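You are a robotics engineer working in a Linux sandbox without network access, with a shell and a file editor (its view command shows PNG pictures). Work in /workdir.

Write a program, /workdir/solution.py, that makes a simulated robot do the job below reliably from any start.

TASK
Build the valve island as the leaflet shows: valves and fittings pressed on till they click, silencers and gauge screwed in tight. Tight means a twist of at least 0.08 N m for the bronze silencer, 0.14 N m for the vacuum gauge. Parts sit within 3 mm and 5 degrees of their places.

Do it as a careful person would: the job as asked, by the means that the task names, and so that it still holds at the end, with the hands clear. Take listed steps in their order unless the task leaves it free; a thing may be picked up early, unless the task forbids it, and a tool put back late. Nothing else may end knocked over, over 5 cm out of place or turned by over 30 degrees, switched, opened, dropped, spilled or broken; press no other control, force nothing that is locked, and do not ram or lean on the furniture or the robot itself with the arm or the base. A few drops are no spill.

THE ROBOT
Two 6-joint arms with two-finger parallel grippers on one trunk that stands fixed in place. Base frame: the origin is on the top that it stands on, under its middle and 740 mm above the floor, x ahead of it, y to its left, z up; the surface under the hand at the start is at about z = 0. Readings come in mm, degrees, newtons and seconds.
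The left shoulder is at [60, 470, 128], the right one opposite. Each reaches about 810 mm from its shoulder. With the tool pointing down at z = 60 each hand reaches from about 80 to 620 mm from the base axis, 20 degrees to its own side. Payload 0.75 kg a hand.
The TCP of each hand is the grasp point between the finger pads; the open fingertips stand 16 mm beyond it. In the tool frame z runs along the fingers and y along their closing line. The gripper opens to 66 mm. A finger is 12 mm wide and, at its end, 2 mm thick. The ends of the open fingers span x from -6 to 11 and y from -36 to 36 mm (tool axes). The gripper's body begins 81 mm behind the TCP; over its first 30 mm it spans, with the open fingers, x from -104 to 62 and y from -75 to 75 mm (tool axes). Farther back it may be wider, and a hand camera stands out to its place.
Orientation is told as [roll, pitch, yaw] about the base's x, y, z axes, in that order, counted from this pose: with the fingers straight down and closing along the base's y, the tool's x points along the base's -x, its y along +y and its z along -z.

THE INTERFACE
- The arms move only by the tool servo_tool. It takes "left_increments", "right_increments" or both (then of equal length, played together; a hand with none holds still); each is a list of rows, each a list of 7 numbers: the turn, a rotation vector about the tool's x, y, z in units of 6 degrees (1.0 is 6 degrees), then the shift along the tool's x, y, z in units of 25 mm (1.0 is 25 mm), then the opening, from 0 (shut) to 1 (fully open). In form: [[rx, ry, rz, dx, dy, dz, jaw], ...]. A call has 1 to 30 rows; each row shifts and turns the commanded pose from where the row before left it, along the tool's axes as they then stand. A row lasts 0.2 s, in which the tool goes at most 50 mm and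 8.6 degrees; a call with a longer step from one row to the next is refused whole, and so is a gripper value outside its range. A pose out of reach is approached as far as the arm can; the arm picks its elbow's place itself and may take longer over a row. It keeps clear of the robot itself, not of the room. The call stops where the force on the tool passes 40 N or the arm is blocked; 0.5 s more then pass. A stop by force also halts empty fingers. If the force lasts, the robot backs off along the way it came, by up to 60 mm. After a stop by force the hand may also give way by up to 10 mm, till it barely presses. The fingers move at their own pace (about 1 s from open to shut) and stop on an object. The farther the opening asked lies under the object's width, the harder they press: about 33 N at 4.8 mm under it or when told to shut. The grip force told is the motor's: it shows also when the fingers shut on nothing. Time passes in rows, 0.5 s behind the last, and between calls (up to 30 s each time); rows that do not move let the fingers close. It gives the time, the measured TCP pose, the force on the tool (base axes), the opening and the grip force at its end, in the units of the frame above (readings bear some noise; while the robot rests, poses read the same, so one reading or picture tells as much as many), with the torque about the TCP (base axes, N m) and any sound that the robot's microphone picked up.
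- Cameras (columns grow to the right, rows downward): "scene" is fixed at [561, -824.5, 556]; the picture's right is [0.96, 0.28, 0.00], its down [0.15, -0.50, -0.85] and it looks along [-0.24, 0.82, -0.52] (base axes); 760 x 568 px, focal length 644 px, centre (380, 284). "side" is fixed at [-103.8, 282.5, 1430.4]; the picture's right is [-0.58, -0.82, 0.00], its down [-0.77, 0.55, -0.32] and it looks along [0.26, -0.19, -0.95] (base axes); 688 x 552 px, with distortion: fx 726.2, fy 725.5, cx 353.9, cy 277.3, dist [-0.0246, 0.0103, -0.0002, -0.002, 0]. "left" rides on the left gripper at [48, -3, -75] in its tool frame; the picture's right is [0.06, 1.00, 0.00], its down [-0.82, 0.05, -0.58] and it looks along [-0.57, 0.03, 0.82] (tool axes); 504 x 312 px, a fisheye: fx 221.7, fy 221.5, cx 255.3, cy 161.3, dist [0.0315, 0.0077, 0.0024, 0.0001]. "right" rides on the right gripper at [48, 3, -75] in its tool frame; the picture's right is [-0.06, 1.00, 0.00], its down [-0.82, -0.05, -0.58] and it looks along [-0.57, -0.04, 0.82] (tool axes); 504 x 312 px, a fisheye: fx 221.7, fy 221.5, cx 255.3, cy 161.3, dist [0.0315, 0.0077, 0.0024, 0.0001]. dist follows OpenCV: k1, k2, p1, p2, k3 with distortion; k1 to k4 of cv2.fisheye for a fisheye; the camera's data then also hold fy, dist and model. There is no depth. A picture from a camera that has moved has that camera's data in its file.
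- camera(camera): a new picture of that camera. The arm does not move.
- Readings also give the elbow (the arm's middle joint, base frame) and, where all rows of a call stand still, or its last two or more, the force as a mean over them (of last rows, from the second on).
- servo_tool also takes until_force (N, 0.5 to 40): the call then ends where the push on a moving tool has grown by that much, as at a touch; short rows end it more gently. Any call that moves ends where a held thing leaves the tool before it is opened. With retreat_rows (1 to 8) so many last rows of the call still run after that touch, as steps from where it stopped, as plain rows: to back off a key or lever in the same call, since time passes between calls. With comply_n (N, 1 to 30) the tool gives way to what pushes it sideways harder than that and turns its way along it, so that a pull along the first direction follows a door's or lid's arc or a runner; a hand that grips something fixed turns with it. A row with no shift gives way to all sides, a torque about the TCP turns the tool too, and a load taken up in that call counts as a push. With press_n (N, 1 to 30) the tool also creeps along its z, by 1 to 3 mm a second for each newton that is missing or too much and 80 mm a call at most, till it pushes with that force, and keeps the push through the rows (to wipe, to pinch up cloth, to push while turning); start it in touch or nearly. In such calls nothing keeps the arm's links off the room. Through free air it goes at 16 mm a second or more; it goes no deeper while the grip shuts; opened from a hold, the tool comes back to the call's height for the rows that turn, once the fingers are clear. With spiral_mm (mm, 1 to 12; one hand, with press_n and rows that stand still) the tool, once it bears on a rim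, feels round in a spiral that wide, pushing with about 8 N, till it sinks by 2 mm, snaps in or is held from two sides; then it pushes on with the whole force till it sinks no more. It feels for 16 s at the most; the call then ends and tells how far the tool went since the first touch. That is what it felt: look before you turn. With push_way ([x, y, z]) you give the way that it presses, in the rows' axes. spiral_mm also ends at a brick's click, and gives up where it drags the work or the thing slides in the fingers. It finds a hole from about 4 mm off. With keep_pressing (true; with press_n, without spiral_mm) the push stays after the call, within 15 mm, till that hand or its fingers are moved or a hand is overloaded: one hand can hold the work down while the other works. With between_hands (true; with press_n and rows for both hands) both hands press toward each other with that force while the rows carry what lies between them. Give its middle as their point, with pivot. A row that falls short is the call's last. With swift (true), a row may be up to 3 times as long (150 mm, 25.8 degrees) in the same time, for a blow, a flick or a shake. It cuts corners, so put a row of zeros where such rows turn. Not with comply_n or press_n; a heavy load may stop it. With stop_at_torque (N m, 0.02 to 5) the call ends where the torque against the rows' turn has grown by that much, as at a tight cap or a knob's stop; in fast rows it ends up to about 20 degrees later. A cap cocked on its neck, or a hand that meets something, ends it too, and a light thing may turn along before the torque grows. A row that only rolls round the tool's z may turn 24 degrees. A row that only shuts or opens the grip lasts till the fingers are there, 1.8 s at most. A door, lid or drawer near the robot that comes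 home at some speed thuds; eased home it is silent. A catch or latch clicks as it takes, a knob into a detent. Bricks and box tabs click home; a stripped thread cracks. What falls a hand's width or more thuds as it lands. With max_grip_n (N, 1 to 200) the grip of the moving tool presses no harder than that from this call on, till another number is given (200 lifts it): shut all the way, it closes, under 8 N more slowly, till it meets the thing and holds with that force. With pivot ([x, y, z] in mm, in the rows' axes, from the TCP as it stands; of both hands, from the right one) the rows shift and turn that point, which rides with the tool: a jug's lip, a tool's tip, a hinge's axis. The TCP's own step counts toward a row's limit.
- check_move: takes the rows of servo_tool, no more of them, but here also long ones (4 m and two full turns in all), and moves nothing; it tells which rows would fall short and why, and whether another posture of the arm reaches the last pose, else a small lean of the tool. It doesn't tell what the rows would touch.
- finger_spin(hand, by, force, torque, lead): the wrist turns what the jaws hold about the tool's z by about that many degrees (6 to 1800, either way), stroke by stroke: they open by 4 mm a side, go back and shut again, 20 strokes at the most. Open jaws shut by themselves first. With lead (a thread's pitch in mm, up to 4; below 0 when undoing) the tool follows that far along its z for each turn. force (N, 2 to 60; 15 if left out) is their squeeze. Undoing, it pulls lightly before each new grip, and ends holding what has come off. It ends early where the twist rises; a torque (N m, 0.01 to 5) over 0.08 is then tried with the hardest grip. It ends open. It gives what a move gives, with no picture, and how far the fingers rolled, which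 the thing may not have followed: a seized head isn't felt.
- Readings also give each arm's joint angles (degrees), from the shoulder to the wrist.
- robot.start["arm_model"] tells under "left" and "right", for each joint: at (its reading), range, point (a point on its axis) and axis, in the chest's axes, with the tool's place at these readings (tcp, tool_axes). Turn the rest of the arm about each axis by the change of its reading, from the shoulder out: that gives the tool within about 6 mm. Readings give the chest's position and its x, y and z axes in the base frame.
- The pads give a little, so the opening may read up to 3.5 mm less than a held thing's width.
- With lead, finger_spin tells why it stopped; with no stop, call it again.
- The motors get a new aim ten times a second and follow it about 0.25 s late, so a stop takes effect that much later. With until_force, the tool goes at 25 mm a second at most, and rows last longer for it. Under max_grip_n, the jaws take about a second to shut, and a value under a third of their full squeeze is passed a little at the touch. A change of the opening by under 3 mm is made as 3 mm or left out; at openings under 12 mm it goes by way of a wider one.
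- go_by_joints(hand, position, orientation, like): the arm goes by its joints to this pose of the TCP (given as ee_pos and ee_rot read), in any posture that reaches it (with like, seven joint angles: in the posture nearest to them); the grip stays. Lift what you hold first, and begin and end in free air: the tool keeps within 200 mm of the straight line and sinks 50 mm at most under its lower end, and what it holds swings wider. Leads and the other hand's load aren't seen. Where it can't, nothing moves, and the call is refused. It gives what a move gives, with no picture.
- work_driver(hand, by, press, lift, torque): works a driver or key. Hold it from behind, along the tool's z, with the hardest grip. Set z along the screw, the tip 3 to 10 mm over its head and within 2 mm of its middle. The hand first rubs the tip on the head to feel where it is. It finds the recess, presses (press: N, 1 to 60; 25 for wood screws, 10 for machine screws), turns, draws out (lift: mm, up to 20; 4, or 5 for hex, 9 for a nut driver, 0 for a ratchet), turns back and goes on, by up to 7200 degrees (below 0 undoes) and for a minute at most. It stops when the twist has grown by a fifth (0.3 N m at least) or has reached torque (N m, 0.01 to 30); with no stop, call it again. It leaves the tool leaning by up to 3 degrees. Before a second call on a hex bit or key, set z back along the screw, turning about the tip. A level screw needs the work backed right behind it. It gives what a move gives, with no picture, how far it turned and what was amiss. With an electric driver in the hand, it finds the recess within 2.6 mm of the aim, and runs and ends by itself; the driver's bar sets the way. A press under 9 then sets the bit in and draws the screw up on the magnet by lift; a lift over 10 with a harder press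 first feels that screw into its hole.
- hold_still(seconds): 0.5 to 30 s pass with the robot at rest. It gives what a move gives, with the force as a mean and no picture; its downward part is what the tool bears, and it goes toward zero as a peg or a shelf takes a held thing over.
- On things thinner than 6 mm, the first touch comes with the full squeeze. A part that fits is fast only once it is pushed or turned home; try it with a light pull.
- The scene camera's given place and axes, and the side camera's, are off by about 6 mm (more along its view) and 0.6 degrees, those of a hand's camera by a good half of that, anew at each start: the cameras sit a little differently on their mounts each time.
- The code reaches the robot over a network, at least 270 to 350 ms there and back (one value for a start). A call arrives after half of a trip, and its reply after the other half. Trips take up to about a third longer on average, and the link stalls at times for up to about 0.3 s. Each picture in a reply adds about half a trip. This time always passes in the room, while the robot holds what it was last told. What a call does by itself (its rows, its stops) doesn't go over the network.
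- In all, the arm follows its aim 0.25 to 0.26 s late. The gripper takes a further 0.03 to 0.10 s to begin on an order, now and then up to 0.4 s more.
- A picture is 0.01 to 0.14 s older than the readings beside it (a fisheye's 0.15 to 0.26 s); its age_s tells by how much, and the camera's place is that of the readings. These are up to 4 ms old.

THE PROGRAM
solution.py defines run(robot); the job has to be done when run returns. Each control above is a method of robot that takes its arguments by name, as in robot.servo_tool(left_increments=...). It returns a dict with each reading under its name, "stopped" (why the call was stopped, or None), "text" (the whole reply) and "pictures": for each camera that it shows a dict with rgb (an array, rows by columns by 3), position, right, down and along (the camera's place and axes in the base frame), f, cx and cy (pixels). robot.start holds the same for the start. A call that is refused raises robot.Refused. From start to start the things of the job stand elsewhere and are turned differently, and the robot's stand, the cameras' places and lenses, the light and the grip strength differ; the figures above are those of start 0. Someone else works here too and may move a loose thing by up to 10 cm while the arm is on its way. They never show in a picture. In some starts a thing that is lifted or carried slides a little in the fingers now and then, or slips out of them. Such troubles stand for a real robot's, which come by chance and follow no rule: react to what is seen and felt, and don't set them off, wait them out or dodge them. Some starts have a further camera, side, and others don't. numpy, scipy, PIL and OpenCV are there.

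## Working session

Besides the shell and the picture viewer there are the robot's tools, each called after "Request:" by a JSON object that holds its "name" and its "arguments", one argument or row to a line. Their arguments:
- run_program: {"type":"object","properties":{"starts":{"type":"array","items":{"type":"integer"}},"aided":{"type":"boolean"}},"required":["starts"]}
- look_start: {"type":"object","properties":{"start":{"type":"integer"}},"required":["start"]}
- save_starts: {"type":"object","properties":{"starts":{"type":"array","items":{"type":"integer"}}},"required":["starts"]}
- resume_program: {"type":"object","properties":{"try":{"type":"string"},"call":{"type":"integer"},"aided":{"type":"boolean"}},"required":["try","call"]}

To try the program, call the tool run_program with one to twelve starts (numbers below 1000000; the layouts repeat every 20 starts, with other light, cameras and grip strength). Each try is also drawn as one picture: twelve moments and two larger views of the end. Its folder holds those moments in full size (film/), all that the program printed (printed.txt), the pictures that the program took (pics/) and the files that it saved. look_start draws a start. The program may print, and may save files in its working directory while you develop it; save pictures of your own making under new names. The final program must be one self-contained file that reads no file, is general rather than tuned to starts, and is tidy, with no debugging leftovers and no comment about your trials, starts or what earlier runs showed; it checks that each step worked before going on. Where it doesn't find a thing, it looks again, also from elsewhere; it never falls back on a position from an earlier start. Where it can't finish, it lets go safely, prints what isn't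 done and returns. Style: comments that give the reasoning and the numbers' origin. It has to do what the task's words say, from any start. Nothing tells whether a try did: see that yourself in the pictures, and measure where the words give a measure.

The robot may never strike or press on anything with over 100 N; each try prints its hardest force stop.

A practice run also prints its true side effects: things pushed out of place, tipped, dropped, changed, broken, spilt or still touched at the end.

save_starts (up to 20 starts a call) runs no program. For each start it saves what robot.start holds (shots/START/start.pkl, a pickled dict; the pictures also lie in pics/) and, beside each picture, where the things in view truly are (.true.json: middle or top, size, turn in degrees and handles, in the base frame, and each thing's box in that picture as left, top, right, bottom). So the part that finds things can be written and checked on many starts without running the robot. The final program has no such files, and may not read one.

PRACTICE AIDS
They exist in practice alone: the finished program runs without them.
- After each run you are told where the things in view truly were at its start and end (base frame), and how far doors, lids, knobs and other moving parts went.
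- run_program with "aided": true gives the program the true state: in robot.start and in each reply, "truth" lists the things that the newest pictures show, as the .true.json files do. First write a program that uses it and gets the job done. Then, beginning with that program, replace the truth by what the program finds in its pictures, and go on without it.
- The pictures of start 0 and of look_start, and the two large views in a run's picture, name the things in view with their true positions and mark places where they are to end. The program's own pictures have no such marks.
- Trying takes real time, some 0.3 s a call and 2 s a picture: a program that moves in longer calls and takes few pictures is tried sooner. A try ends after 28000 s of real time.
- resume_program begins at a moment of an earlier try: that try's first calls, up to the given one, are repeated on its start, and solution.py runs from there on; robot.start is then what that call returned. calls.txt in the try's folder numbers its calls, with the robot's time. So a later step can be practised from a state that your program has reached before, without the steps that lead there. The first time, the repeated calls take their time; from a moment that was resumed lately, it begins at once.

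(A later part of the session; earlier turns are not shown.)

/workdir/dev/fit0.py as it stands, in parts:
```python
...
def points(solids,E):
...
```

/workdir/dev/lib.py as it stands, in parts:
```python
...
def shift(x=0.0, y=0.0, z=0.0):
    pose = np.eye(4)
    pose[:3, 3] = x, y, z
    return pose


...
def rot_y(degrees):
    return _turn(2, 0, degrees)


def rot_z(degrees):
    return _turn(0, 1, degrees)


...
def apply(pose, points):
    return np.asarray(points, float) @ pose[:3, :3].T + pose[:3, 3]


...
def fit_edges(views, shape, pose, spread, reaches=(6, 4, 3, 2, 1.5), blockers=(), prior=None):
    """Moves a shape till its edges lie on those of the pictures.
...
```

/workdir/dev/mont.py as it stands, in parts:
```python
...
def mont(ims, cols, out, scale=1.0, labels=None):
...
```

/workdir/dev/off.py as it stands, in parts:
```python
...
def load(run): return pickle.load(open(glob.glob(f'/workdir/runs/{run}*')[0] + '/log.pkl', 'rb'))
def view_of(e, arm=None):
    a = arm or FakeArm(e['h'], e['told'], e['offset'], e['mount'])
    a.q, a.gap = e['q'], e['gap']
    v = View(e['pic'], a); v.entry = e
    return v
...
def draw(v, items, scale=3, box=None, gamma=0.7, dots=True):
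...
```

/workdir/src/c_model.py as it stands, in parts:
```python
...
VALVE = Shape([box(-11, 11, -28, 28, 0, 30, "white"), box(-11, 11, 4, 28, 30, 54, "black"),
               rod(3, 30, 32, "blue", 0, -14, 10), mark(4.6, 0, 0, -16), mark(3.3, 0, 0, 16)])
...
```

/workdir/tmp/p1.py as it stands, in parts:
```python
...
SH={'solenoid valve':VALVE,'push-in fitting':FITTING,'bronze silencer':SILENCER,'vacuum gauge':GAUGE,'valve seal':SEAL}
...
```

```bash
cd /workdir && cat src/d_view.py
```

```text
# ---------------------------------------------------------------- pictures

def sample(image, pixels):
    """The image at pixels of any shape, interpolated."""
    flat = np.asarray(pixels, np.float32).reshape(-1, 2)
    padded = np.pad(flat, ((0, -len(flat) % 1024 + (0 if len(flat) else 1024)), (0, 0))).reshape(-1, 1024, 2)
    values = cv2.remap(image, padded, None, cv2.INTER_LINEAR, borderMode=cv2.BORDER_REPLICATE)
    return values.reshape(-1, *image.shape[2:])[:len(flat)].reshape(*np.shape(pixels)[:-1], *image.shape[2:])


class View:
    """A hand camera's picture with the pose that it was taken from."""

    def __init__(self, picture, arm):
        self.arm, self.q, self.gap = arm, arm.q.copy(), arm.gap
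        self.rgb = picture["rgb"]
        self.focal, self.centre = np.array([picture["f"], picture["fy"]]), np.array([picture["cx"], picture["cy"]])
        self.dist = picture["dist"]
        self.image = cv2.GaussianBlur(self.rgb.astype(np.float32), (0, 0), 0.7)
        self.update()

    def update(self):
        """Works out the camera's pose, and where the fingers show, from the arm's newest calibration."""
        self.tool = forward(self.arm.side, self.q + self.arm.offset)
        self.camera = self.tool @ self.arm.mount
        rows, columns = np.indices(self.rgb.shape[:2])
        # The fisheye's image circle fades out beyond 246 px.
        self.inside = np.hypot(columns - self.centre[0], rows - self.centre[1]) < 246
        self.inside[[0, 1, -2, -1]] = False
        fingers = np.zeros(self.rgb.shape[:2], np.uint8)
        for part in FINGER:
            for corners in both_fingers(part, self.gap):
                self.paint(fingers, apply(self.tool, corners), 1)
        self.free = (self.inside & (cv2.dilate(fingers, np.ones((5, 5))) == 0)).astype(np.float32)

    def paint(self, canvas, corners, value):
        """Fills in where a convex body shows."""
        local = apply(inverse(self.camera), corners)
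        local[:, 2] = np.maximum(local[:, 2], 2)
        rim = local[cv2.convexHull(np.float32(local[:, :2] / local[:, 2:]), returnPoints=False)[:, 0]]
        rim = rim[:, None] + (np.roll(rim, -1, 0) - rim)[:, None] * np.arange(0, 1, 0.125)[:, None]
        cv2.fillPoly(canvas, [np.int32(self.pixels(rim.reshape(-1, 3)) * 8)], value, shift=3)

    def bend(self, angle):
        square = angle * angle
        return 1 + square * (self.dist[0] + square * (self.dist[1] + square * (self.dist[2] + square * self.dist[3])))

    def pixels(self, points):
        """Where points given in the camera's frame show."""
        radius = np.hypot(points[..., 0], points[..., 1]) + 1e-9
        angle = np.arctan2(radius, points[..., 2])
        return points[..., :2] * (angle * self.bend(np.minimum(angle, 1.4)) / radius)[..., None] * self.focal + self.centre

    def project(self, points):
        return self.pixels(apply(inverse(self.camera), points))

    def rays(self, pixels):
        """The directions in the base frame that pixels look along."""
        flat = (np.asarray(pixels, float) - self.centre) / self.focal
        radius = np.linalg.norm(flat, axis=-1) + 1e-9
        angle = radius
        for _ in range(6):
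            angle = radius / self.bend(angle)
        rays = np.concatenate([flat * (np.sin(angle) / radius)[..., None], np.cos(angle)[..., None]], -1)
        return rays @ self.camera[:3, :3].T

    def is_free(self, pixels):
        return sample(self.free, pixels) > 0.99

    def outline(self, shape, pose, blockers=()):
        """The shape's edge points that can be seen: their indices, pixels and unit normals in the picture."""
        local = inverse(self.camera) @ pose
        shown, outer = shape.seen_from(inverse(local)[:3, 3])
        points = shape.points[shown]
        pixels = self.pixels(apply(local, points))
        along = unit(self.pixels(apply(local, points + 0.5 * shape.tangents[shown])) - pixels)
        keep = self.is_free(pixels)
        for other, other_pose in blockers:
            keep &= ~other.hides(apply(inverse(other_pose) @ pose, points), apply(inverse(other_pose), self.camera[:3, 3]))
        return shown[keep], pixels[keep], np.c_[-along[:, 1], along[:, 0]][keep], outer[keep]

    def find_edges(self, pixels, normals, reach):
        """For each pixel the offset of the likeliest edge along its normal, and a weight from the edge's strength."""
        steps = np.arange(-reach - 1, reach + 1.01, 0.5)
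        line = pixels[:, None] + steps[:, None] * normals[:, None]
        across = np.c_[-normals[:, 1], normals[:, 0]][:, None]
        colours = sum(sample(self.image, line + k * across) for k in (-1, 0, 1)) / 3
        # Grain grows with the root of the brightness, so edges are weighed against that.
        slope = np.linalg.norm(colours[:, 2:] - colours[:, :-2], axis=2) * 10 / np.sqrt(colours.mean(2)[:, 1:-1] + 20)
        before, here, after = slope[:, :-2], slope[:, 1:-1], slope[:, 2:]
        steps = steps[2:-2]
        merit = np.where((here >= after) & (here > before), np.minimum(here, 25 + 0.1 * here), 0)
        merit *= np.exp(-0.5 * (steps / (0.7 * reach)) ** 2)
        best = merit.argmax(1)
        a, b, c = (values[np.arange(len(pixels)), best] for values in (before, here, after))
        offset = steps[best] + 0.5 * np.clip(0.5 * (a - c) / np.minimum(a - 2 * b + c, -1e-6), -1, 1)
        return offset, np.where(merit.max(1) > 0, np.clip((b - 3) / 12, 0, 1), 0)


def fit_edges(views, shape, pose, spread, reaches=(6, 4, 3, 2, 1.5), blockers=(), prior=None):
    """Moves a shape till its edges lie on those of the pictures.

    spread is how far the pose may stray from prior (or from where it starts) along and about the shape's axes.
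    Returns the pose, the share of the edge points that were found within a pixel, and the pose's covariance.
    """
    prior = pose if prior is None else prior
    stiffness = np.diag(2 / np.array(spread, float) ** 2)
    share = 0.0
    for reach in reaches:
        found = []
        for view in views:
            shown, pixels, normals, _ = view.outline(shape, pose, blockers)
            if len(shown) >= 8:
                offset, weight = view.find_edges(pixels, normals, reach)
                found.append((view, shape.points[shown], normals, (pixels * normals).sum(1) + offset, weight))
        if not found:
            return pose, 0.0, np.eye(6) * 1e4

        def misses(pose):
            return np.concatenate([goal - (view.project(apply(pose, points)) * normals).sum(1)
                                   for view, points, normals, goal, _ in found])

        weight = np.concatenate([entry[4] for entry in found])
        miss = misses(pose)
        slopes = np.stack([(miss - misses(pose @ nudge)) / 0.01 for nudge in NUDGES], 1)
        for _ in range(3):
            trust = weight / (1 + (miss / (0.25 * reach + 0.1)) ** 2)
            pose = pose @ from_vector(np.linalg.solve(
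                slopes.T @ (slopes * trust[:, None]) + stiffness,
                slopes.T @ (trust * miss) - stiffness @ to_vector(inverse(prior) @ pose)))
            miss = misses(pose)
        share = float((weight * (np.abs(miss) < 1)).mean())
    # Edges are found to 0.3 px, but neighbouring points err alike, so each counts as if it erred by a whole pixel.
    return pose, share, np.linalg.inv(slopes.T @ (slopes * trust[:, None]) + 1e-4 * np.eye(6))


NUDGES = [from_vector(0.01 * row) for row in np.eye(6)]


def aim_roughly(view, shape, pose, degrees):
    """Tries all small turns of the camera, and returns the shape's pose for the one that suits its edges best."""
    slope_x, slope_y = (cv2.Sobel(view.image, -1, *order) / 8 for order in ((1, 0), (0, 1)))
    level = np.sqrt(view.image.mean(2) + 20) / 10
    maps = np.stack([cv2.GaussianBlur(np.minimum(np.linalg.norm(slope_x * np.cos(a) + slope_y * np.sin(a), axis=2) / level, 12)
                                      * view.free, (0, 0), 1.5) for a in np.arange(8) * np.pi / 8])
    maps -= 0.6 * maps.mean(0)      # clutter has edges every way, and so scores little
    shown, pixels, normals, _ = view.outline(shape, pose)
    way = np.round(np.arctan2(normals[:, 1], normals[:, 0]) / np.pi * 8).astype(int) % 8
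    points = apply(inverse(view.camera) @ pose, shape.points[shown])
    flow = [view.pixels(apply(turn(1), points)) - pixels for turn in (rot_x, rot_y, rot_z)]
    pans = np.stack(np.meshgrid(*[np.arange(-degrees, degrees + 0.01, 0.4)] * 2), -1).reshape(-1, 2)
    best_score, best = -np.inf, None
    for roll in np.arange(-0.7 * degrees, 0.7 * degrees + 0.01, 1.4):
        moved = pixels + roll * flow[2] + pans[:, :1, None] * flow[0] + pans[:, 1:, None] * flow[1] + 0.5
        scores = maps[way, moved[..., 1].clip(0, maps.shape[1] - 1).astype(int),
                      moved[..., 0].clip(0, maps.shape[2] - 1).astype(int)].sum(1)
        if scores.max() > best_score:
            best_score, best = scores.max(), np.r_[0, 0, 0, pans[scores.argmax()], roll]
    return view.camera @ from_vector(best) @ inverse(view.camera) @ pose


def find_mount(views):
    """The camera's pose in the tool's frame, from where the fingers' dark edges show in an arm's pictures."""
    told = views[0].arm.told_mount
    points = np.vstack([np.linspace(start, end, count) for start, end, count in FINGER_EDGES])
    ahead = points + np.vstack([np.tile(unit(np.subtract(end, start)), (count, 1)) for start, end, count in FINGER_EDGES])
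    outward = np.tile(np.repeat([-1, -1, 1], [count for _, _, count in FINGER_EDGES]), 2) * np.repeat([1, -1], len(points))

    def edges(view, x):
        here, there = (view.pixels(apply(inverse(told @ from_vector(x)), np.vstack(both_fingers(p, view.gap))))
                       for p in (points, ahead))
        return here, unit(there - here)[:, ::-1] * [-1, 1] * outward[:, None]

    def contrast(x):
        pairs = [(view, *edges(view, x)) for view in views[:3]]
        return sum(np.minimum(sample(view.image, pixels + 2 * normals) - sample(view.image, pixels - 2 * normals), 40).sum()
                   for view, pixels, normals in pairs)

    grid = [np.r_[dx, dy, dz, 0, 0, 0] for dx in np.arange(-6, 7) for dy in np.arange(-6, 7, 1.5) for dz in (-4, 0, 4)]
    x = max(grid, key=contrast)
    for reach in (6, 4, 3, 2, 1.5):
        found = []
        for view in views:
            pixels, normals = edges(view, x)
            offset, weight = view.find_edges(pixels, normals, reach)
            found.append((view, normals, (pixels * normals).sum(1) + offset, weight * (pixels[:, 1] < 305)))
        x = least_squares(lambda x: np.concatenate(
            [weight * (goal - (edges(view, x)[0] * normals).sum(1)) for view, normals, goal, weight in found]
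            + [x / [20, 20, 20, 0.4, 0.4, 0.4]]), x, loss="cauchy", f_scale=0.2 * reach, xtol=1e-4).x
    return told @ from_vector(x)


def calibrate(arms, sightings, block):
    """Finds each arm's joint offsets and camera mount, and the block's place, from sightings of the block.

    A sighting is a view, the block's pose in its camera's frame and that pose's covariance. The block lies level on
    the bench, which ties all to the base frame. Returns the block's pose and each sighting's miss in standard
    deviations.
    """
    def unpack(x):
        return ({arm: (x[12 * i:12 * i + 6], arm.told_mount @ from_vector(x[12 * i + 6:12 * i + 12]))
                 for i, arm in enumerate(arms)}, shift(x[-3], x[-2]) @ rot_z(x[-1]))

    # On top of a sighting's own error comes that of the readings, some 0.3 mm and 0.06 degrees at the block.
    scales = [np.linalg.inv(np.linalg.cholesky(covariance + np.diag([0.3] * 3 + [0.06] * 3) ** 2))
              for _, _, covariance in sightings]

    def misses(x):
        state, place = unpack(x)
        return np.array([scale @ to_vector(inverse(forward(view.arm.side, view.q + state[view.arm][0])
                                                   @ state[view.arm][1] @ seen) @ place)
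                         for (view, seen, _), scale in zip(sightings, scales)])

    def finger_misses(x):
        state, _ = unpack(x)
        return np.concatenate([to_vector(shift(*-FINGERTIP) @ state[arm][1] @ inverse(arm.finger_mount) @ shift(*FINGERTIP))
                               / [0.3, 0.15, 0.5, 0.3, 0.6, 0.3] for arm in arms])

    spread = np.tile([1.5, 1, 1, 3, 3, 3, 4, 4, 4, 0.35, 0.35, 0.35], len(arms))
    start = np.concatenate([np.r_[arm.offset, to_vector(inverse(arm.told_mount) @ arm.mount)] for arm in arms]
                           + [block[:2, 3], [heading(block[:3, 0])]])
    x = least_squares(lambda x: np.r_[misses(x).ravel(), finger_misses(x), x[:-3] / spread], start, loss="soft_l1",
                      f_scale=2.0, xtol=1e-5, ftol=1e-4).x
    state, place = unpack(x)
    for arm in arms:
        arm.offset, arm.mount = state[arm]
    return place, np.sqrt((misses(x) ** 2).mean(1))


def camera_at(arm, target, distance, bearing, dip, roll=0.0):
    """The tool pose whose camera looks at target from distance, toward a bearing and dip degrees below level.

    With no roll the camera is on the near side of the fingers.
    """
    along = (rot_z(bearing) @ rot_y(dip))[:3, 0]
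    right = rot_z(bearing)[:3, 1]
    camera = make_pose(np.array([right, np.cross(along, right), along]).T, np.asarray(target) - distance * along)
    return camera @ rot_z(roll) @ inverse(arm.mount)
```

```bash
cd /workdir && cat dev/dbg.py dev/common.py dev/off.py dev/e4.py; head -c 600 dev/cal.py; echo; cat tmp/p1.py
```

```text
# ---- development only
import pickle, time
np.set_printoptions(suppress=True, linewidth=170, precision=2)
LOG = []
def note(kind, **k): LOG.append(dict(kind=kind, **k))
def save():
    pickle.dump(LOG, open('log.pkl', 'wb'))
_look = Arm.look
def look(self, tag=''):
    o = self.robot.camera(camera=self.side); pic = o['pictures'][self.side]
    self.truth = o.get('truth')
    note('cam', h=self.side, pic=pic, q=self.q.copy(), gap=self.gap, offset=self.offset.copy(), mount=self.mount.copy(), told=self.told_mount, truth=o.get('truth'), tag=tag, clock=self.reply['clock'],
         other={a.side: (a.q.copy(), a.offset.copy(), a.gap) for a in ARMS})
    return View(pic, self)
Arm.look = look
ARMS = []
def truth_of(things, name): return [t for t in things if t['name'] == name]
def aided_block(robot):
    m = truth_of(robot.start['truth'], 'manifold block')[0]
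    return shift(*m['centre'][:2]) @ rot_z(m['yaw'])
_call = Arm.call
def call(self, control, **arguments):
    r = _call(self, control, **arguments)
    note('call', h=self.side, control=control, args=arguments, reply={k: v for k, v in r.items() if k != 'pictures'}, command=self.command.copy(), q=self.q.copy(), offset=self.offset.copy())
    return r
Arm.call = call
def say(r):
    print('   reply', r['stopped'], [l for l in r['text'].split('\n') if not l.startswith(('left_', 'right_', 'chest', 'clock'))])
def raw(a): return np.delete(a.reply[a.side + '_joint angles'], 2)
CAL = {}
def dev_room(robot, block, things):
    c = block[:3, 3]
    bodies = [apply(block, s.corners) for s in BLOCK.solids if s.colour != 'hole']
    bodies.append(slabs((0, 495, 760, c[1] - 240, c[1] + 240), (330, 700, 760, c[1] - 240, c[1] + 240)))
    bodies.append(slabs((0, 690, 800, -990, 990), (900, 690, 800, -990, 990)))
    bodies.append(slabs((0, -100, 90, -80, 80), (900, -100, 90, -80, 80)))
    bodies.append(slabs((0, 200, 650, -990, c[1] - 500), (95, 200, 650, -990, c[1] - 500)))
    for s in (-1, 1): bodies.append(slabs((0, 240, 510, c[1] + s * 185, c[1] + s * 450), (8, 240, 510, c[1] + s * 185, c[1] + s * 450)))
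    for t in things:
        if t['name'] != 'manifold block':
            x, y, z = t['centre']; r = max(t['size']) * 0.55
            bodies.append(slabs((0, x - r, x + r, y - r, y + r), (2 * z, x - r, x + r, y - r, y + r)))
    return Room(bodies)
def all_truth(robot):
    return list(robot.start['truth'])
def view_poses(arm, room, target, count, distances, dips=(35, 50, 65, 80, 95), spread=0, rng=np.random.default_rng(0), margins=Room.UNDER_WAY, up=0):
    tools, feats = [], []
    for k in range(1500):
        d, b, dip, roll = rng.uniform(*distances), rng.uniform(-180, 180), rng.choice(dips), rng.choice([0, 0, 0, 60, -60, 180, 120, -120])
        t = camera_at(arm, np.add(target, [0, rng.uniform(*spread) if spread else 0, 0]), d, b, dip, roll) @ arm.mount @ rot_x(-up) @ inverse(arm.mount)
        tools.append(t); feats.append((rot_z(b) @ rot_y(dip))[:3, 0])
    tools, feats = np.array(tools), np.array(feats); q = arm.joints_for(tools); ok = within_range(q) & (np.abs(q[:, 3]) < 75)
    ok[ok] = room.clear(tools[ok], arm.gap, margins)
    q, feats = q[ok], feats[ok]
    if not len(q): return []
    F = np.c_[feats * 100, q * [0, 0, 0, .5, .5, .3]]
    chosen = [int(np.argmin(feats[:, 2]))]
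    while len(chosen) < min(count, len(q)): chosen.append(int(np.linalg.norm(F[:, None] - F[chosen], axis=2).min(1).argmax()))
    out, at = [], arm.q
    while chosen:
        k = min(chosen, key=lambda k: np.abs((q[k] - at) * [2, 2, 2, 1, 1, 1]).max()); chosen.remove(k); out.append(q[k]); at = q[k]
    return out
def park_of(a): return a.joints_for(shift(230, -SIGN[a.side] * 440, 230) @ FINGERS_DOWN)
def dev_start(robot, key=None):
    L, R = Arm(robot, 'left'), Arm(robot, 'right'); ARMS[:] = [L, R]
    things = all_truth(robot); block = aided_block(robot); sight = []
    room = dev_room(robot, block, things)
    for a in (L, R): a.resync()
    room.travel(L, park_of(L))
    key = tuple(np.round(robot.start['right_joint angles'], 0))
    if key in CAL:
        c = CAL[key]; block = from_vector(np.array(c['block']))
        for a in (L, R): a.offset, a.mount = np.array(c[a.side][0]), from_vector(np.array(c[a.side][1]))
        return L, R, block, dev_room(robot, block, things), things
    for a in (R, L):
        views = []
        for k, q in enumerate(view_poses(a, room, [*block[:2, 3], 36], 9, (140, 220), spread=(0, -90 * SIGN[a.side]) if a is L else (-90, 0))):
            a.jaw = (1, 0.6)[k % 2]
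            room.travel(a, q); views.append(a.look('cal'))
        a.jaw = 1.0
        a.mount = a.finger_mount = find_mount(views)
        for k, v in enumerate(views):
            v.update(); p = aim_roughly(v, BLOCK, block, 7 if k < 3 else 2); p, sh, cov = fit_edges([v], BLOCK, p, (10, 10, 10, 5, 5, 5), (6, 5, 4, 3, 2, 2, 1.5))
            print(a.side, v.q, round(sh, 2))
            if sh > 0.5:
                sight.append((v, inverse(v.camera) @ p, cov))
                if k < 4 or k == len(views) - 1: block, m = calibrate([L, R], sight, block)
        room.travel(a, park_of(a))
    print(m)
    r4 = lambda v: [round(float(x), 3) for x in v]
    print('CAL[%r] = %r' % (tuple(float(k) for k in key), dict(block=r4(to_vector(block)), **{a.side: (r4(a.offset), r4(to_vector(a.mount))) for a in (L, R)})))
    return L, R, block, dev_room(robot, block, things), things
def run(robot):
    try: run2(robot)
    except Exception:
        import traceback; print(traceback.format_exc())
    finally: save(); print(' ' * 3000)
# offline helpers: rebuild Views from logs
import sys; sys.path.insert(0,'/workdir/dev')
import pickle, numpy as np, cv2, time, glob, json
from lib import *
from mont import mont
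np.set_printoptions(suppress=True, linewidth=170, precision=2)
class FakeArm:
    def __init__(s, side, told, offset=None, mount=None):
        s.side, s.told_mount = side, told
        s.offset = np.zeros(6) if offset is None else offset
        s.mount = s.finger_mount = told if mount is None else mount
    @property
    def tool(s): return forward(s.side, s.q + s.offset)
def load(run): return pickle.load(open(glob.glob(f'/workdir/runs/{run}*')[0] + '/log.pkl', 'rb'))
def view_of(e, arm=None):
    a = arm or FakeArm(e['h'], e['told'], e['offset'], e['mount'])
    a.q, a.gap = e['q'], e['gap']
    v = View(e['pic'], a); v.entry = e
    return v
def bright(rgb, gamma=0.7):
    return (np.clip(rgb[:, :, ::-1] / 255.0 * 1.1, 0, 1) ** gamma * 255).astype(np.uint8)
def draw(v, items, scale=3, box=None, gamma=0.7, dots=True):
    im = cv2.resize(bright(v.rgb, gamma), None, fx=scale, fy=scale, interpolation=cv2.INTER_CUBIC)
    allp = []
    for k, (shape, pose) in enumerate(items):
        _, px, _, _ = v.outline(shape, pose)
        allp.append(px)
        if dots:
            for p in px: cv2.circle(im, tuple(np.int32(((p + 0.5) * scale - 0.5) * 16)), 12, [(0, 255, 0), (0, 0, 255), (255, 0, 255)][k % 3], -1, cv2.LINE_AA, 4)
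    if box:
        c = v.project(items[0][1][:3, 3]) if not len(allp[0]) else (allp[0].min(0) + allp[0].max(0)) / 2
        im = cv2.getRectSubPix(im, (int(box * scale),) * 2, tuple(float(round(x)) for x in c * scale))
    return im
def run2(robot):
    L,R,block,room,things=dev_start(robot)
    for a,names in ((R,('solenoid valve','bronze silencer','vacuum gauge')),(L,('valve seal','push-in fitting'))):
        v=a.look('park')
        for t in a.truth:
            if not any(np.allclose(t['centre'],u['centre'],atol=3) for u in things): things.append(t)
        room=dev_room(robot,block,things)
        for name in names:
            ts=sorted(truth_of(things,name),key=lambda t:np.hypot(t['centre'][0]-330,t['centre'][1]+SIGN[a.side]*300))
            for t in ts[:2 if name in('solenoid valve','push-in fitting') else 1]:
                for q in view_poses(a,room,t['centre'],7,(95,135),(20,35,50,70,90),margins=(6,5,10,10),up=17):
                    try: room.travel(a,q)
                    except Trouble as e: print(e); continue
                    a.look((name,t['centre']))
        room.travel(a,park_of(a))
CAL[(54.0, 25.0, 0.0, 55.0, 0.0, 100.0, 53.0)] = {'block': [406.696, 40.923, 0.0, 0.0, 0.0, -87.695], 'left': ([0.65, 0.09, -0.225, -1.153, -2.269, 2.895], [47.388, -4.142, -71.919, -28.444, -26.303, 83.616]), 'right': ([0.426, -0.004, 0.133, -1.581, -1.797, -2.527], [47.223, 1.624, -75.475, -26.976, -28.51, 90.428])}
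CAL[(52.0, 16.0, 0.0, 64.0, 0.0, 100.0, 52.0)] = {'block': [395.905, -57.256, 0.0, 0.0, 0.0, -83.096], 'left': ([0.615, -0.076, 0.054, -1.106, -1.277, 1.054], [53.451, -3.275, -75.07, -28.539, -26.258, 83.544]), 'right': ([0.856, 0.174, -0.491, -2.3, -0.056, -2.323], [43.119, 1.5
import sys; sys.path.insert(0,'dev')
from off import *
SH={'solenoid valve':VALVE,'push-in fitting':FITTING,'bronze silencer':SILENCER,'vacuum gauge':GAUGE,'valve seal':SEAL}
def feats(v,ref=None):
    lg=np.log(v.image+6); F=np.dstack([lg[...,0]-lg[...,1],lg[...,1]-lg[...,2],lg[...,1]])
    if ref is None:
        s=F[::3,::3][v.free[::3,::3]>0]; m=np.array([0.22,0.36])
        for w in (0.12,0.08,0.05,0.04):
            k=np.exp(-0.5*(((s[:,:2]-m)/[w,1.3*w])**2).sum(1)); m=k@s[:,:2]/k.sum()
        return np.r_[m,k@s[:,2]/k.sum(),k.mean()]
    F=F-ref[:3]+[0.22,0.36,0]
    g=np.log(v.rgb.astype(np.float32).mean(2)+6); hp=cv2.GaussianBlur(g,(0,0),0.7)-cv2.GaussianBlur(g,(0,0),2)
    return np.dstack([F,np.sqrt(cv2.medianBlur(np.abs(hp),5))])
PROV={'wood':([.22,.36,0,.08],[.04,.06,.3,.05]),'tray':([-.08,-.05,-.1,.08],[.04,.05,.3,.05]),'white':([.03,.05,.1,.08],[.04,.06,.35,.06]),'black':([.02,0,-1.1,.1],[.08,.1,.3,.08]),
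'seal':([.8,.5,-.5,.1],[.15,.15,.3,.08]),'blue':([-.4,-.6,-.7,.15],[.15,.22,.4,.1]),'brass':([.3,.95,-.4,.17],[.12,.28,.45,.1]),'bronze':([.2,.25,-.3,.27],[.07,.12,.35,.07]),'metal':([.04,.05,-.2,.12],[.05,.08,.35,.08])}
def probs(F):
    ll=np.stack([np.exp(-0.5*(((F-m)/s)**2).sum(2))/np.prod(s) for m,s in PROV.values()]); tot=ll.sum(0)+1
    P={k:ll[i]/tot for i,k in enumerate(PROV)}; P['white']=P['metal']=P['white']+P['metal']; P['hole']=0*tot+.5
    return P
def score(shape,poses,V):
    pts,nrm,col,area=shape.pat; tot=0
    names=list(V[0].P); ci=np.array([names.index(c) for c in col])
    for v in V:
        loc=np.float32(inverse(v.camera)@poses); p=np.float32(pts)@loc[:,:3,:3].transpose(0,2,1)+loc[:,None,:3,3]; n=np.float32(nrm)@loc[:,:3,:3].transpose(0,2,1)
        w=np.maximum(0,-(unit(p)*n).sum(2))*area; px=(v.pixels(p)+.5).astype(int); x=px[...,0].clip(0,503); y=px[...,1].clip(0,311)
        tot=tot+(w*v.stack[ci,y,x]).sum(1)
    return tot/len(V)
def locate(shape,c,V):
    rng=np.random.default_rng(0); mid=(shape.points.min(0)+shape.points.max(0))/2
    def mk(R,p): T=np.tile(np.eye(4),(len(p),1,1)); T[:,:3,:3]=R.as_matrix(); T[:,:3,3]=p-R.apply(mid); return T
    R=Rotation.random(1500,random_state=0); p=c+rng.normal(0,2,(1500,3)); s=score(shape,mk(R,p),V)
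    for it in range(7):
        top=np.argsort(-s)[:max(4,20-3*it)]; k=np.repeat(top,300//len(top)); sc=0.7**it
        R2=Rotation.from_rotvec(rng.normal(0,.2*sc,(len(k),3)))*R[k]; p2=p[k]+rng.normal(0,2.5*sc,(len(k),3))
        s=np.r_[s[top],score(shape,mk(R2,p2),V)]; R=Rotation.concatenate([R[top],R2]); p=np.vstack([p[top],p2])
    return mk(R,p)[s.argmax()],s.max()
if __name__=='__main__':
  out=[]
  for sh in SH.values(): sh.pat=sh.patches(120)
  for st in (0,4,9,12):
    E=[e for e in load(f'007_start{st}') if e['kind']=='cam' and isinstance(e['tag'],tuple)]
    V=[view_of(e) for e in E]; refs=np.array([feats(v) for v in V])
    for h in ('left','right'):
        k=[i for i,v in enumerate(V) if v.arm.side==h and refs[i,3]>0.05]; ref=np.median(refs[k],0); print(st,h,ref,refs[k].std(0))
        for v in V:
            if v.arm.side==h: v.ref=ref; v.P=probs(feats(v,ref)); v.stack=np.float32([(2*cv2.GaussianBlur(p,(0,0),1)-1)*v.free for p in v.P.values()])
    for tag in sorted(set((e['tag'][0],tuple(e['tag'][1])) for e in E)):
        idx=[i for i,e in enumerate(E) if (e['tag'][0],tuple(e['tag'][1]))==tag]; W=[V[i] for i in idx]; sh=SH[tag[0]]; t=time.time()
        T,s=locate(sh,np.array(tag[1]),W); T2,share,cov=fit_edges(W,sh,T,(3,3,3,8,8,8),(5,4,3,2,1.5,1.5))
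        print('  ',tag,int(s),round(share,2),apply(T2,(sh.points.min(0)+sh.points.max(0))/2)-tag[1],to_vector(inverse(T)@T2),round(time.time()-t,1))
        out.append((st,tag,idx,T2))
  pickle.dump(out,open('tmp/poses.pkl','wb'))
```

View /workdir/start0/pics/000_scene.png

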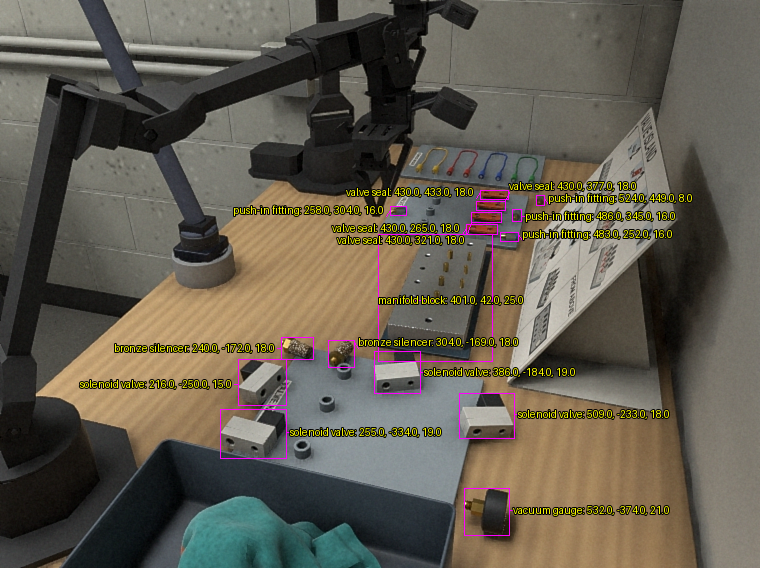

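View /workdir/start0/pics/000_side.png

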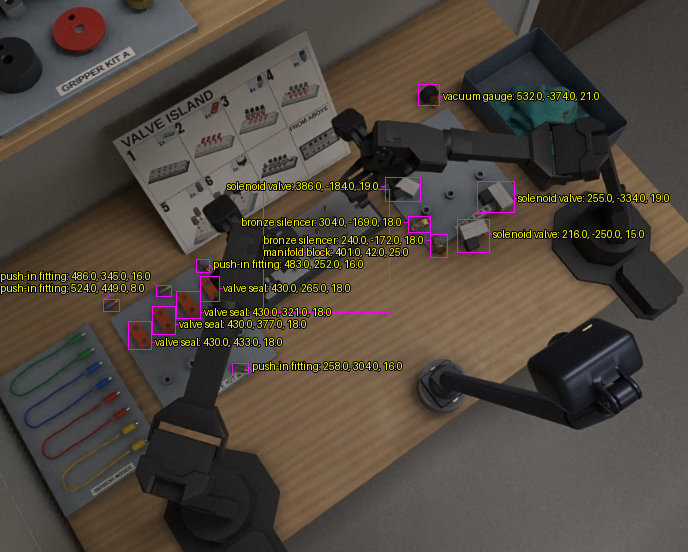

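```bash
cd /workdir && cat tmp/s2.py dev/mont.py; python3 - <<'E'
import pickle,json,glob
for s in range(20):
    d=json.load(open(glob.glob(f'shots/{s}/pics/*scene.true.json')[0]))
    if s==0: print(type(d), json.dumps(d)[:1500])
E
ls shots/0 shots/0/pics
```

```text
import sys; sys.path.insert(0,'dev')
from off import *
name=sys.argv[1]; box=int(sys.argv[2]); ims=[]
for s in sys.argv[3].split(','):
    for e in load(f'007_start{s}'):
        if e['kind']=='cam' and e['tag'][0]==name:
            v=view_of(e); c=v.project(np.array(e['tag'][1]))
            ims.append(cv2.resize(cv2.getRectSubPix(bright(v.rgb,0.8),(box,box),tuple(np.round(c)+0.5)),(280,280),interpolation=cv2.INTER_CUBIC))
mont(ims[:28],7,sys.argv[4],labels=list(range(28)))
import cv2, numpy as np, sys
def mont(ims, cols, out, scale=1.0, labels=None):
    ims=[cv2.resize(i,None,fx=scale,fy=scale,interpolation=cv2.INTER_CUBIC if scale>1 else cv2.INTER_AREA) if scale!=1 else i.copy() for i in ims]
    h=max(i.shape[0] for i in ims); w=max(i.shape[1] for i in ims)
    rows=(len(ims)+cols-1)//cols
    M=np.zeros((rows*h,cols*w,3),np.uint8)
    for k,i in enumerate(ims):
        if i.ndim==2: i=cv2.cvtColor(i,cv2.COLOR_GRAY2BGR)
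        if labels: cv2.putText(i,str(labels[k]),(4,16),cv2.FONT_HERSHEY_SIMPLEX,0.55,(0,255,255),1,cv2.LINE_AA)
        M[k//cols*h:k//cols*h+i.shape[0],k%cols*w:k%cols*w+i.shape[1]]=i
    cv2.imwrite(out,M)
<class 'dict'> {"time_s": 0.0, "things": [{"name": "manifold block", "centre": [401.0, 42.0, 25.0], "size": [320.0, 130.0, 50.0], "yaw": -88.0, "tilt": 0, "foot_top_z": [0.0, 50.0], "box": [378, 234, 492, 361]}, {"name": "valve seal", "centre": [430.0, 433.0, 18.0], "size": [24.0, 56.0, 4.0], "yaw": -90.0, "tilt": 0, "foot_top_z": [16.0, 20.0], "box": [480, 190, 508, 199]}, {"name": "valve seal", "centre": [430.0, 377.0, 18.0], "size": [24.0, 56.0, 4.0], "yaw": -90.0, "tilt": 0, "foot_top_z": [16.0, 20.0], "box": [476, 201, 505, 210]}, {"name": "valve seal", "centre": [430.0, 321.0, 18.0], "size": [24.0, 56.0, 4.0], "yaw": -90.0, "tilt": 0, "foot_top_z": [16.0, 20.0], "box": [471, 212, 501, 222]}, {"name": "valve seal", "centre": [430.0, 265.0, 18.0], "size": [24.0, 56.0, 4.0], "yaw": -90.0, "tilt": 0, "foot_top_z": [16.0, 20.0], "box": [466, 224, 497, 234]}, {"name": "solenoid valve", "centre": [386.0, -184.0, 19.0], "size": [22.0, 56.0, 54.0], "yaw": 108.0, "tilt": 90, "foot_top_z": [8.0, 30.0], "box": [374, 351, 420, 393]}, {"name": "push-in fitting", "centre": [524.0, 449.0, 8.0], "size": [16.0, 16.0, 31.0], "yaw": -91.0, "tilt": 90, "foot_top_z": [0.0, 16.0], "box": [536, 195, 544, 205]}, {"name": "solenoid valve", "centre": [509.0, -233.0, 18.0], "size": [22.0, 56.0, 54.0], "yaw": 0.0, "tilt": 85, "foot_top_z": [0.0, 35.0], "box": [459, 393, 514, 438]}, {"name": "push-in fitting", "centre": [483.0, 252.0, 16.0], "size": [16.0, 16.0, 31.0], "yaw": 174.0, "tilt": 90, "foot_top_z": [8.0,
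shots/0:
pics
start.pkl

shots/0/pics:
000_left.json
000_left.png
000_left.true.json
000_right.json
000_right.png
000_right.true.json
000_scene.json
000_scene.png
000_scene.true.json
000_side.json
000_side.png
000_side.true.json
```

```bash
cd /workdir && cat > tmp/s3.py <<'E'
import sys; sys.path.insert(0,'dev'); sys.path.insert(0,'tmp')
from p1 import *
name=sys.argv[1]; box=int(sys.argv[2]); ims=[]
out=pickle.load(open('tmp/poses.pkl','rb'))
for st,tag,idx,T in out:
    if tag[0]!=name or str(st) not in sys.argv[3].split(','): continue
    E=[e for e in load(f'007_start{st}') if e['kind']=='cam' and isinstance(e['tag'],tuple)]
    for i in idx:
        v=view_of(E[i]); ims.append(cv2.resize(draw(v,[(SH[name],T)],3,box),(280,280),interpolation=cv2.INTER_AREA))
    while len(ims)%7: ims.append(ims[-1]*0)
mont(ims[:28],7,sys.argv[4],labels=list(range(28)))
E
python3 tmp/s3.py 'solenoid valve' 200 0,4 tmp/a.png
```

```text
(no output)
```

View /workdir/tmp/a.png

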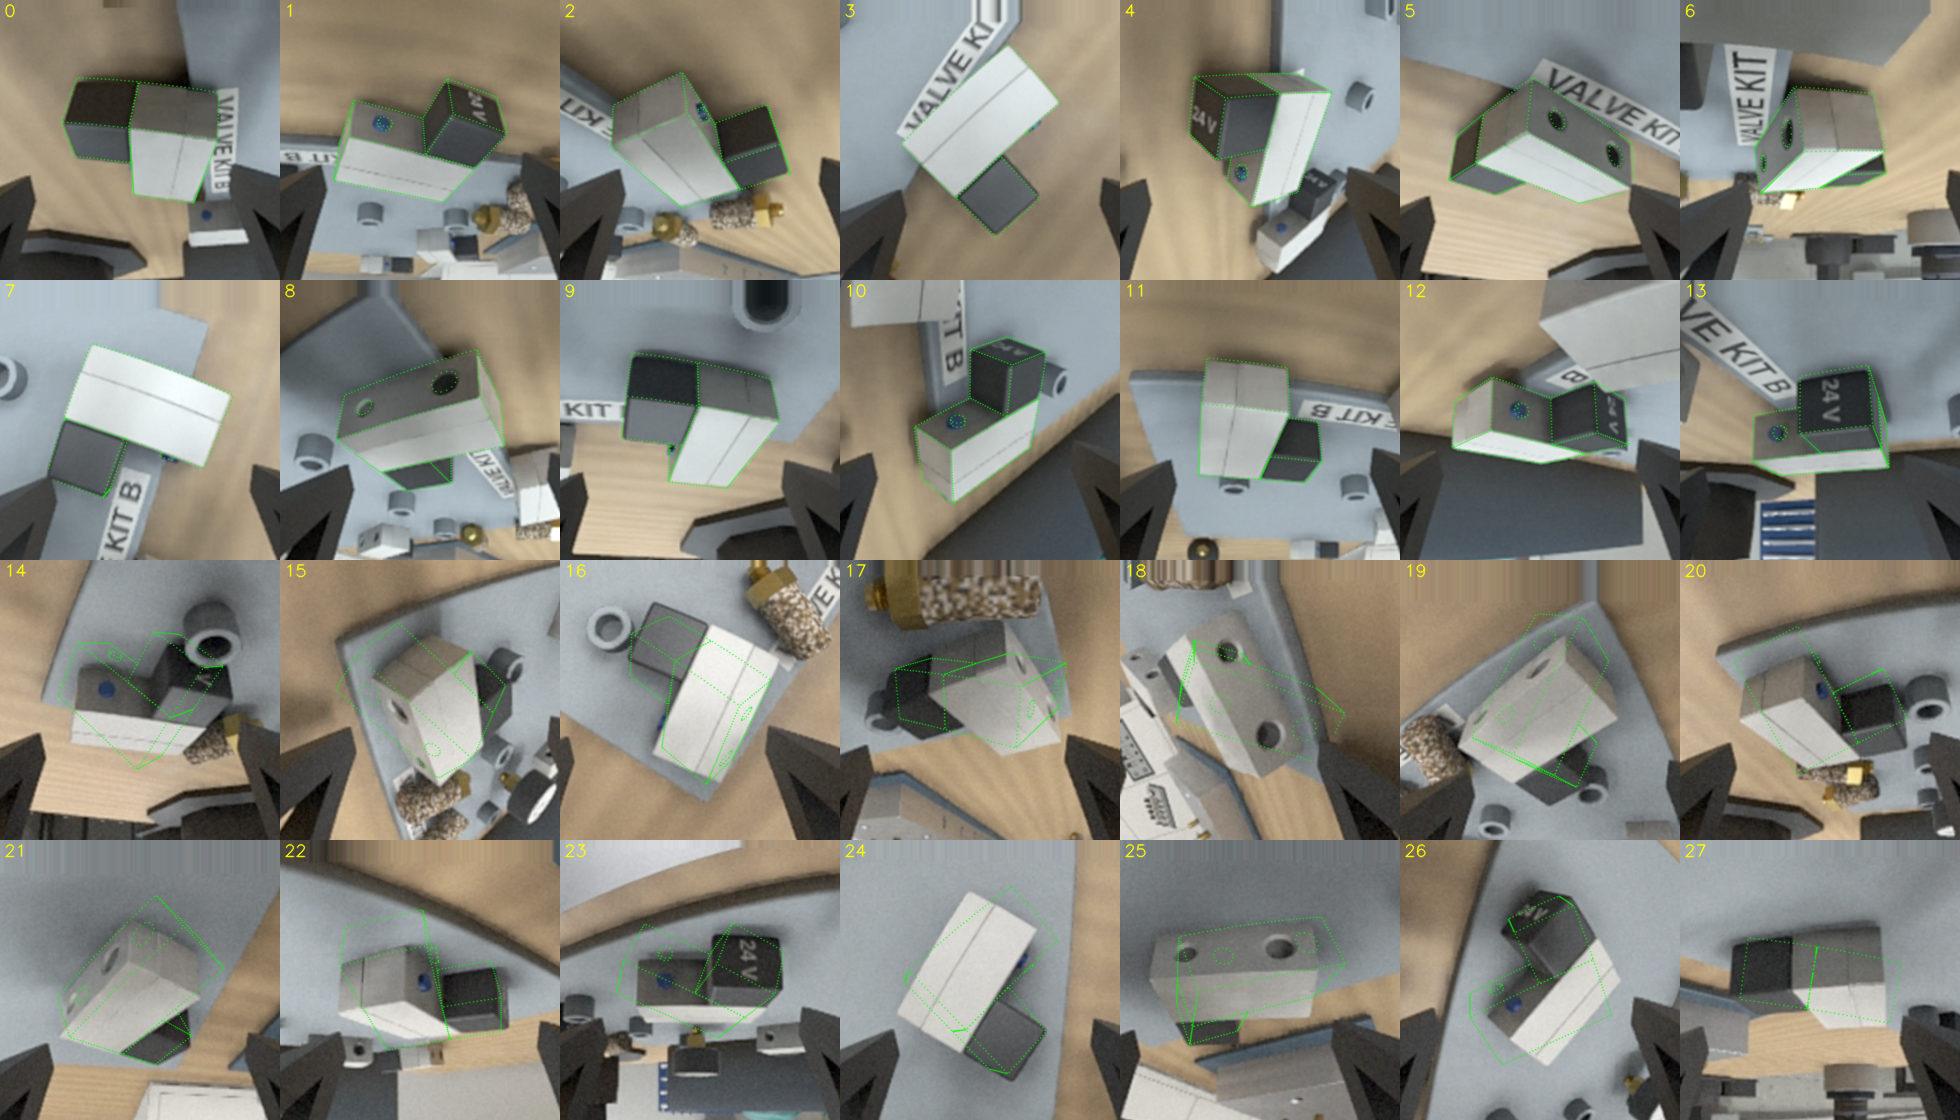

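```bash
cd /workdir && cat > tmp/p2.py <<'E'
import sys; sys.path.insert(0,'dev'); sys.path.insert(0,'tmp')
from p1 import *
# relabel failures with truth-assisted multi-start
out=pickle.load(open('tmp/poses.pkl','rb')); new=[]
for st in (0,4,9,12):
    E=[e for e in load(f'007_start{st}') if e['kind']=='cam' and isinstance(e['tag'],tuple)]
    V=[view_of(e) for e in E]
    mine=[o for o in out if o[0]==st]
    d=[]
    for _,tag,idx,T in mine:
        sh=SH[tag[0]]; W=[V[i] for i in idx]; mid=(sh.points.min(0)+sh.points.max(0))/2
        T2,share,_=fit_edges(W,sh,T,(3,3,3,8,8,8),(2,1.5))
        if share>.5: d.append(apply(T2,mid)-tag[1])
    d=np.median(d,0)
    for _,tag,idx,T in mine:
        sh=SH[tag[0]]; W=[V[i] for i in idx]; mid=(sh.points.min(0)+sh.points.max(0))/2
        T,share,_=fit_edges(W,sh,T,(3,3,3,8,8,8),(2,1.5))
        if share<.5:
            tr=[t for e in E for t in e['truth'] if t['name']==tag[0] and np.allclose(t['centre'],tag[1],atol=2)][0]
            c=[]
            for yaw in range(0,360,10):
                for B in ((rot_y(90),rot_y(-90),rot_y(0)) if sh is VALVE else (rot_y(90),rot_y(75),rot_y(105))):
                    P=shift(*(tag[1]+d))@rot_z(yaw)@B@shift(*-mid)
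                    c.append(fit_edges(W[:4],sh,P,(3,3,3,8,8,8),(7,4,2))[:2])
            c.sort(key=lambda x:-x[1]); T,share,_=fit_edges(W,sh,c[0][0],(3,3,3,8,8,8),(4,3,2,1.5)); print(st,tag,tr['tilt'],tr['yaw'],round(share,2),[round(x[1],2) for x in c[:8]],T[:3,:3].ravel())
        new.append((st,tag,idx,T))
pickle.dump(new,open('tmp/poses2.pkl','wb'))
E
time python3 tmp/p2.py
```

```text
4 ('push-in fitting', (226.0, 203.0, 16.0)) 90 -48.0 0.73 [0.69, 0.69, 0.69, 0.69, 0.69, 0.68, 0.62, 0.57] [-0.01  0.67 -0.74  0.01 -0.74 -0.67 -1.   -0.01 -0.  ]
4 ('solenoid valve', (249.0, -248.0, 19.0)) 90 5.0 0.64 [0.66, 0.65, 0.65, 0.63, 0.62, 0.44, 0.37, 0.36] [ 0.01  0.18  0.98 -0.01 -0.98  0.18  1.   -0.01 -0.01]
4 ('solenoid valve', (379.0, -242.0, 19.0)) 90 61.0 0.67 [0.68, 0.68, 0.57, 0.56, 0.53, 0.39, 0.36, 0.35] [ 0.01  0.89  0.46 -0.   -0.46  0.89  1.   -0.01 -0.  ]
9 ('push-in fitting', (232.0, 322.0, 10.0)) 102 -174.0 0.69 [0.63, 0.62, 0.54, 0.49, 0.38, 0.37, 0.34, 0.31] [ 0.19  0.14 -0.97  0.17 -0.98 -0.1  -0.97 -0.15 -0.21]
9 ('solenoid valve', (414.0, -194.0, 35.0)) 0 -90.0 0.6 [0.64, 0.63, 0.51, 0.42, 0.38, 0.32, 0.24, 0.22] [ 0.01  1.   -0.01 -1.    0.01  0.    0.    0.01  1.  ]
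9 ('solenoid valve', (427.0, -336.0, 19.0)) 90 -64.0 0.55 [0.65, 0.63, 0.53, 0.51, 0.3, 0.29, 0.28, 0.28] [ 0.01 -0.24  0.97 -0.01 -0.97 -0.24  1.   -0.   -0.01]
12 ('solenoid valve', (224.0, -351.0, 18.0)) 80 -176.0 0.66 [0.69, 0.48, 0.47, 0.39, 0.29, 0.28, 0.27, 0.26] [-0.21  0.59  0.78 -0.02 -0.8   0.6   0.98  0.11  0.18]
real	0m41.455s
user	0m38.886s
sys	0m0.791s
```

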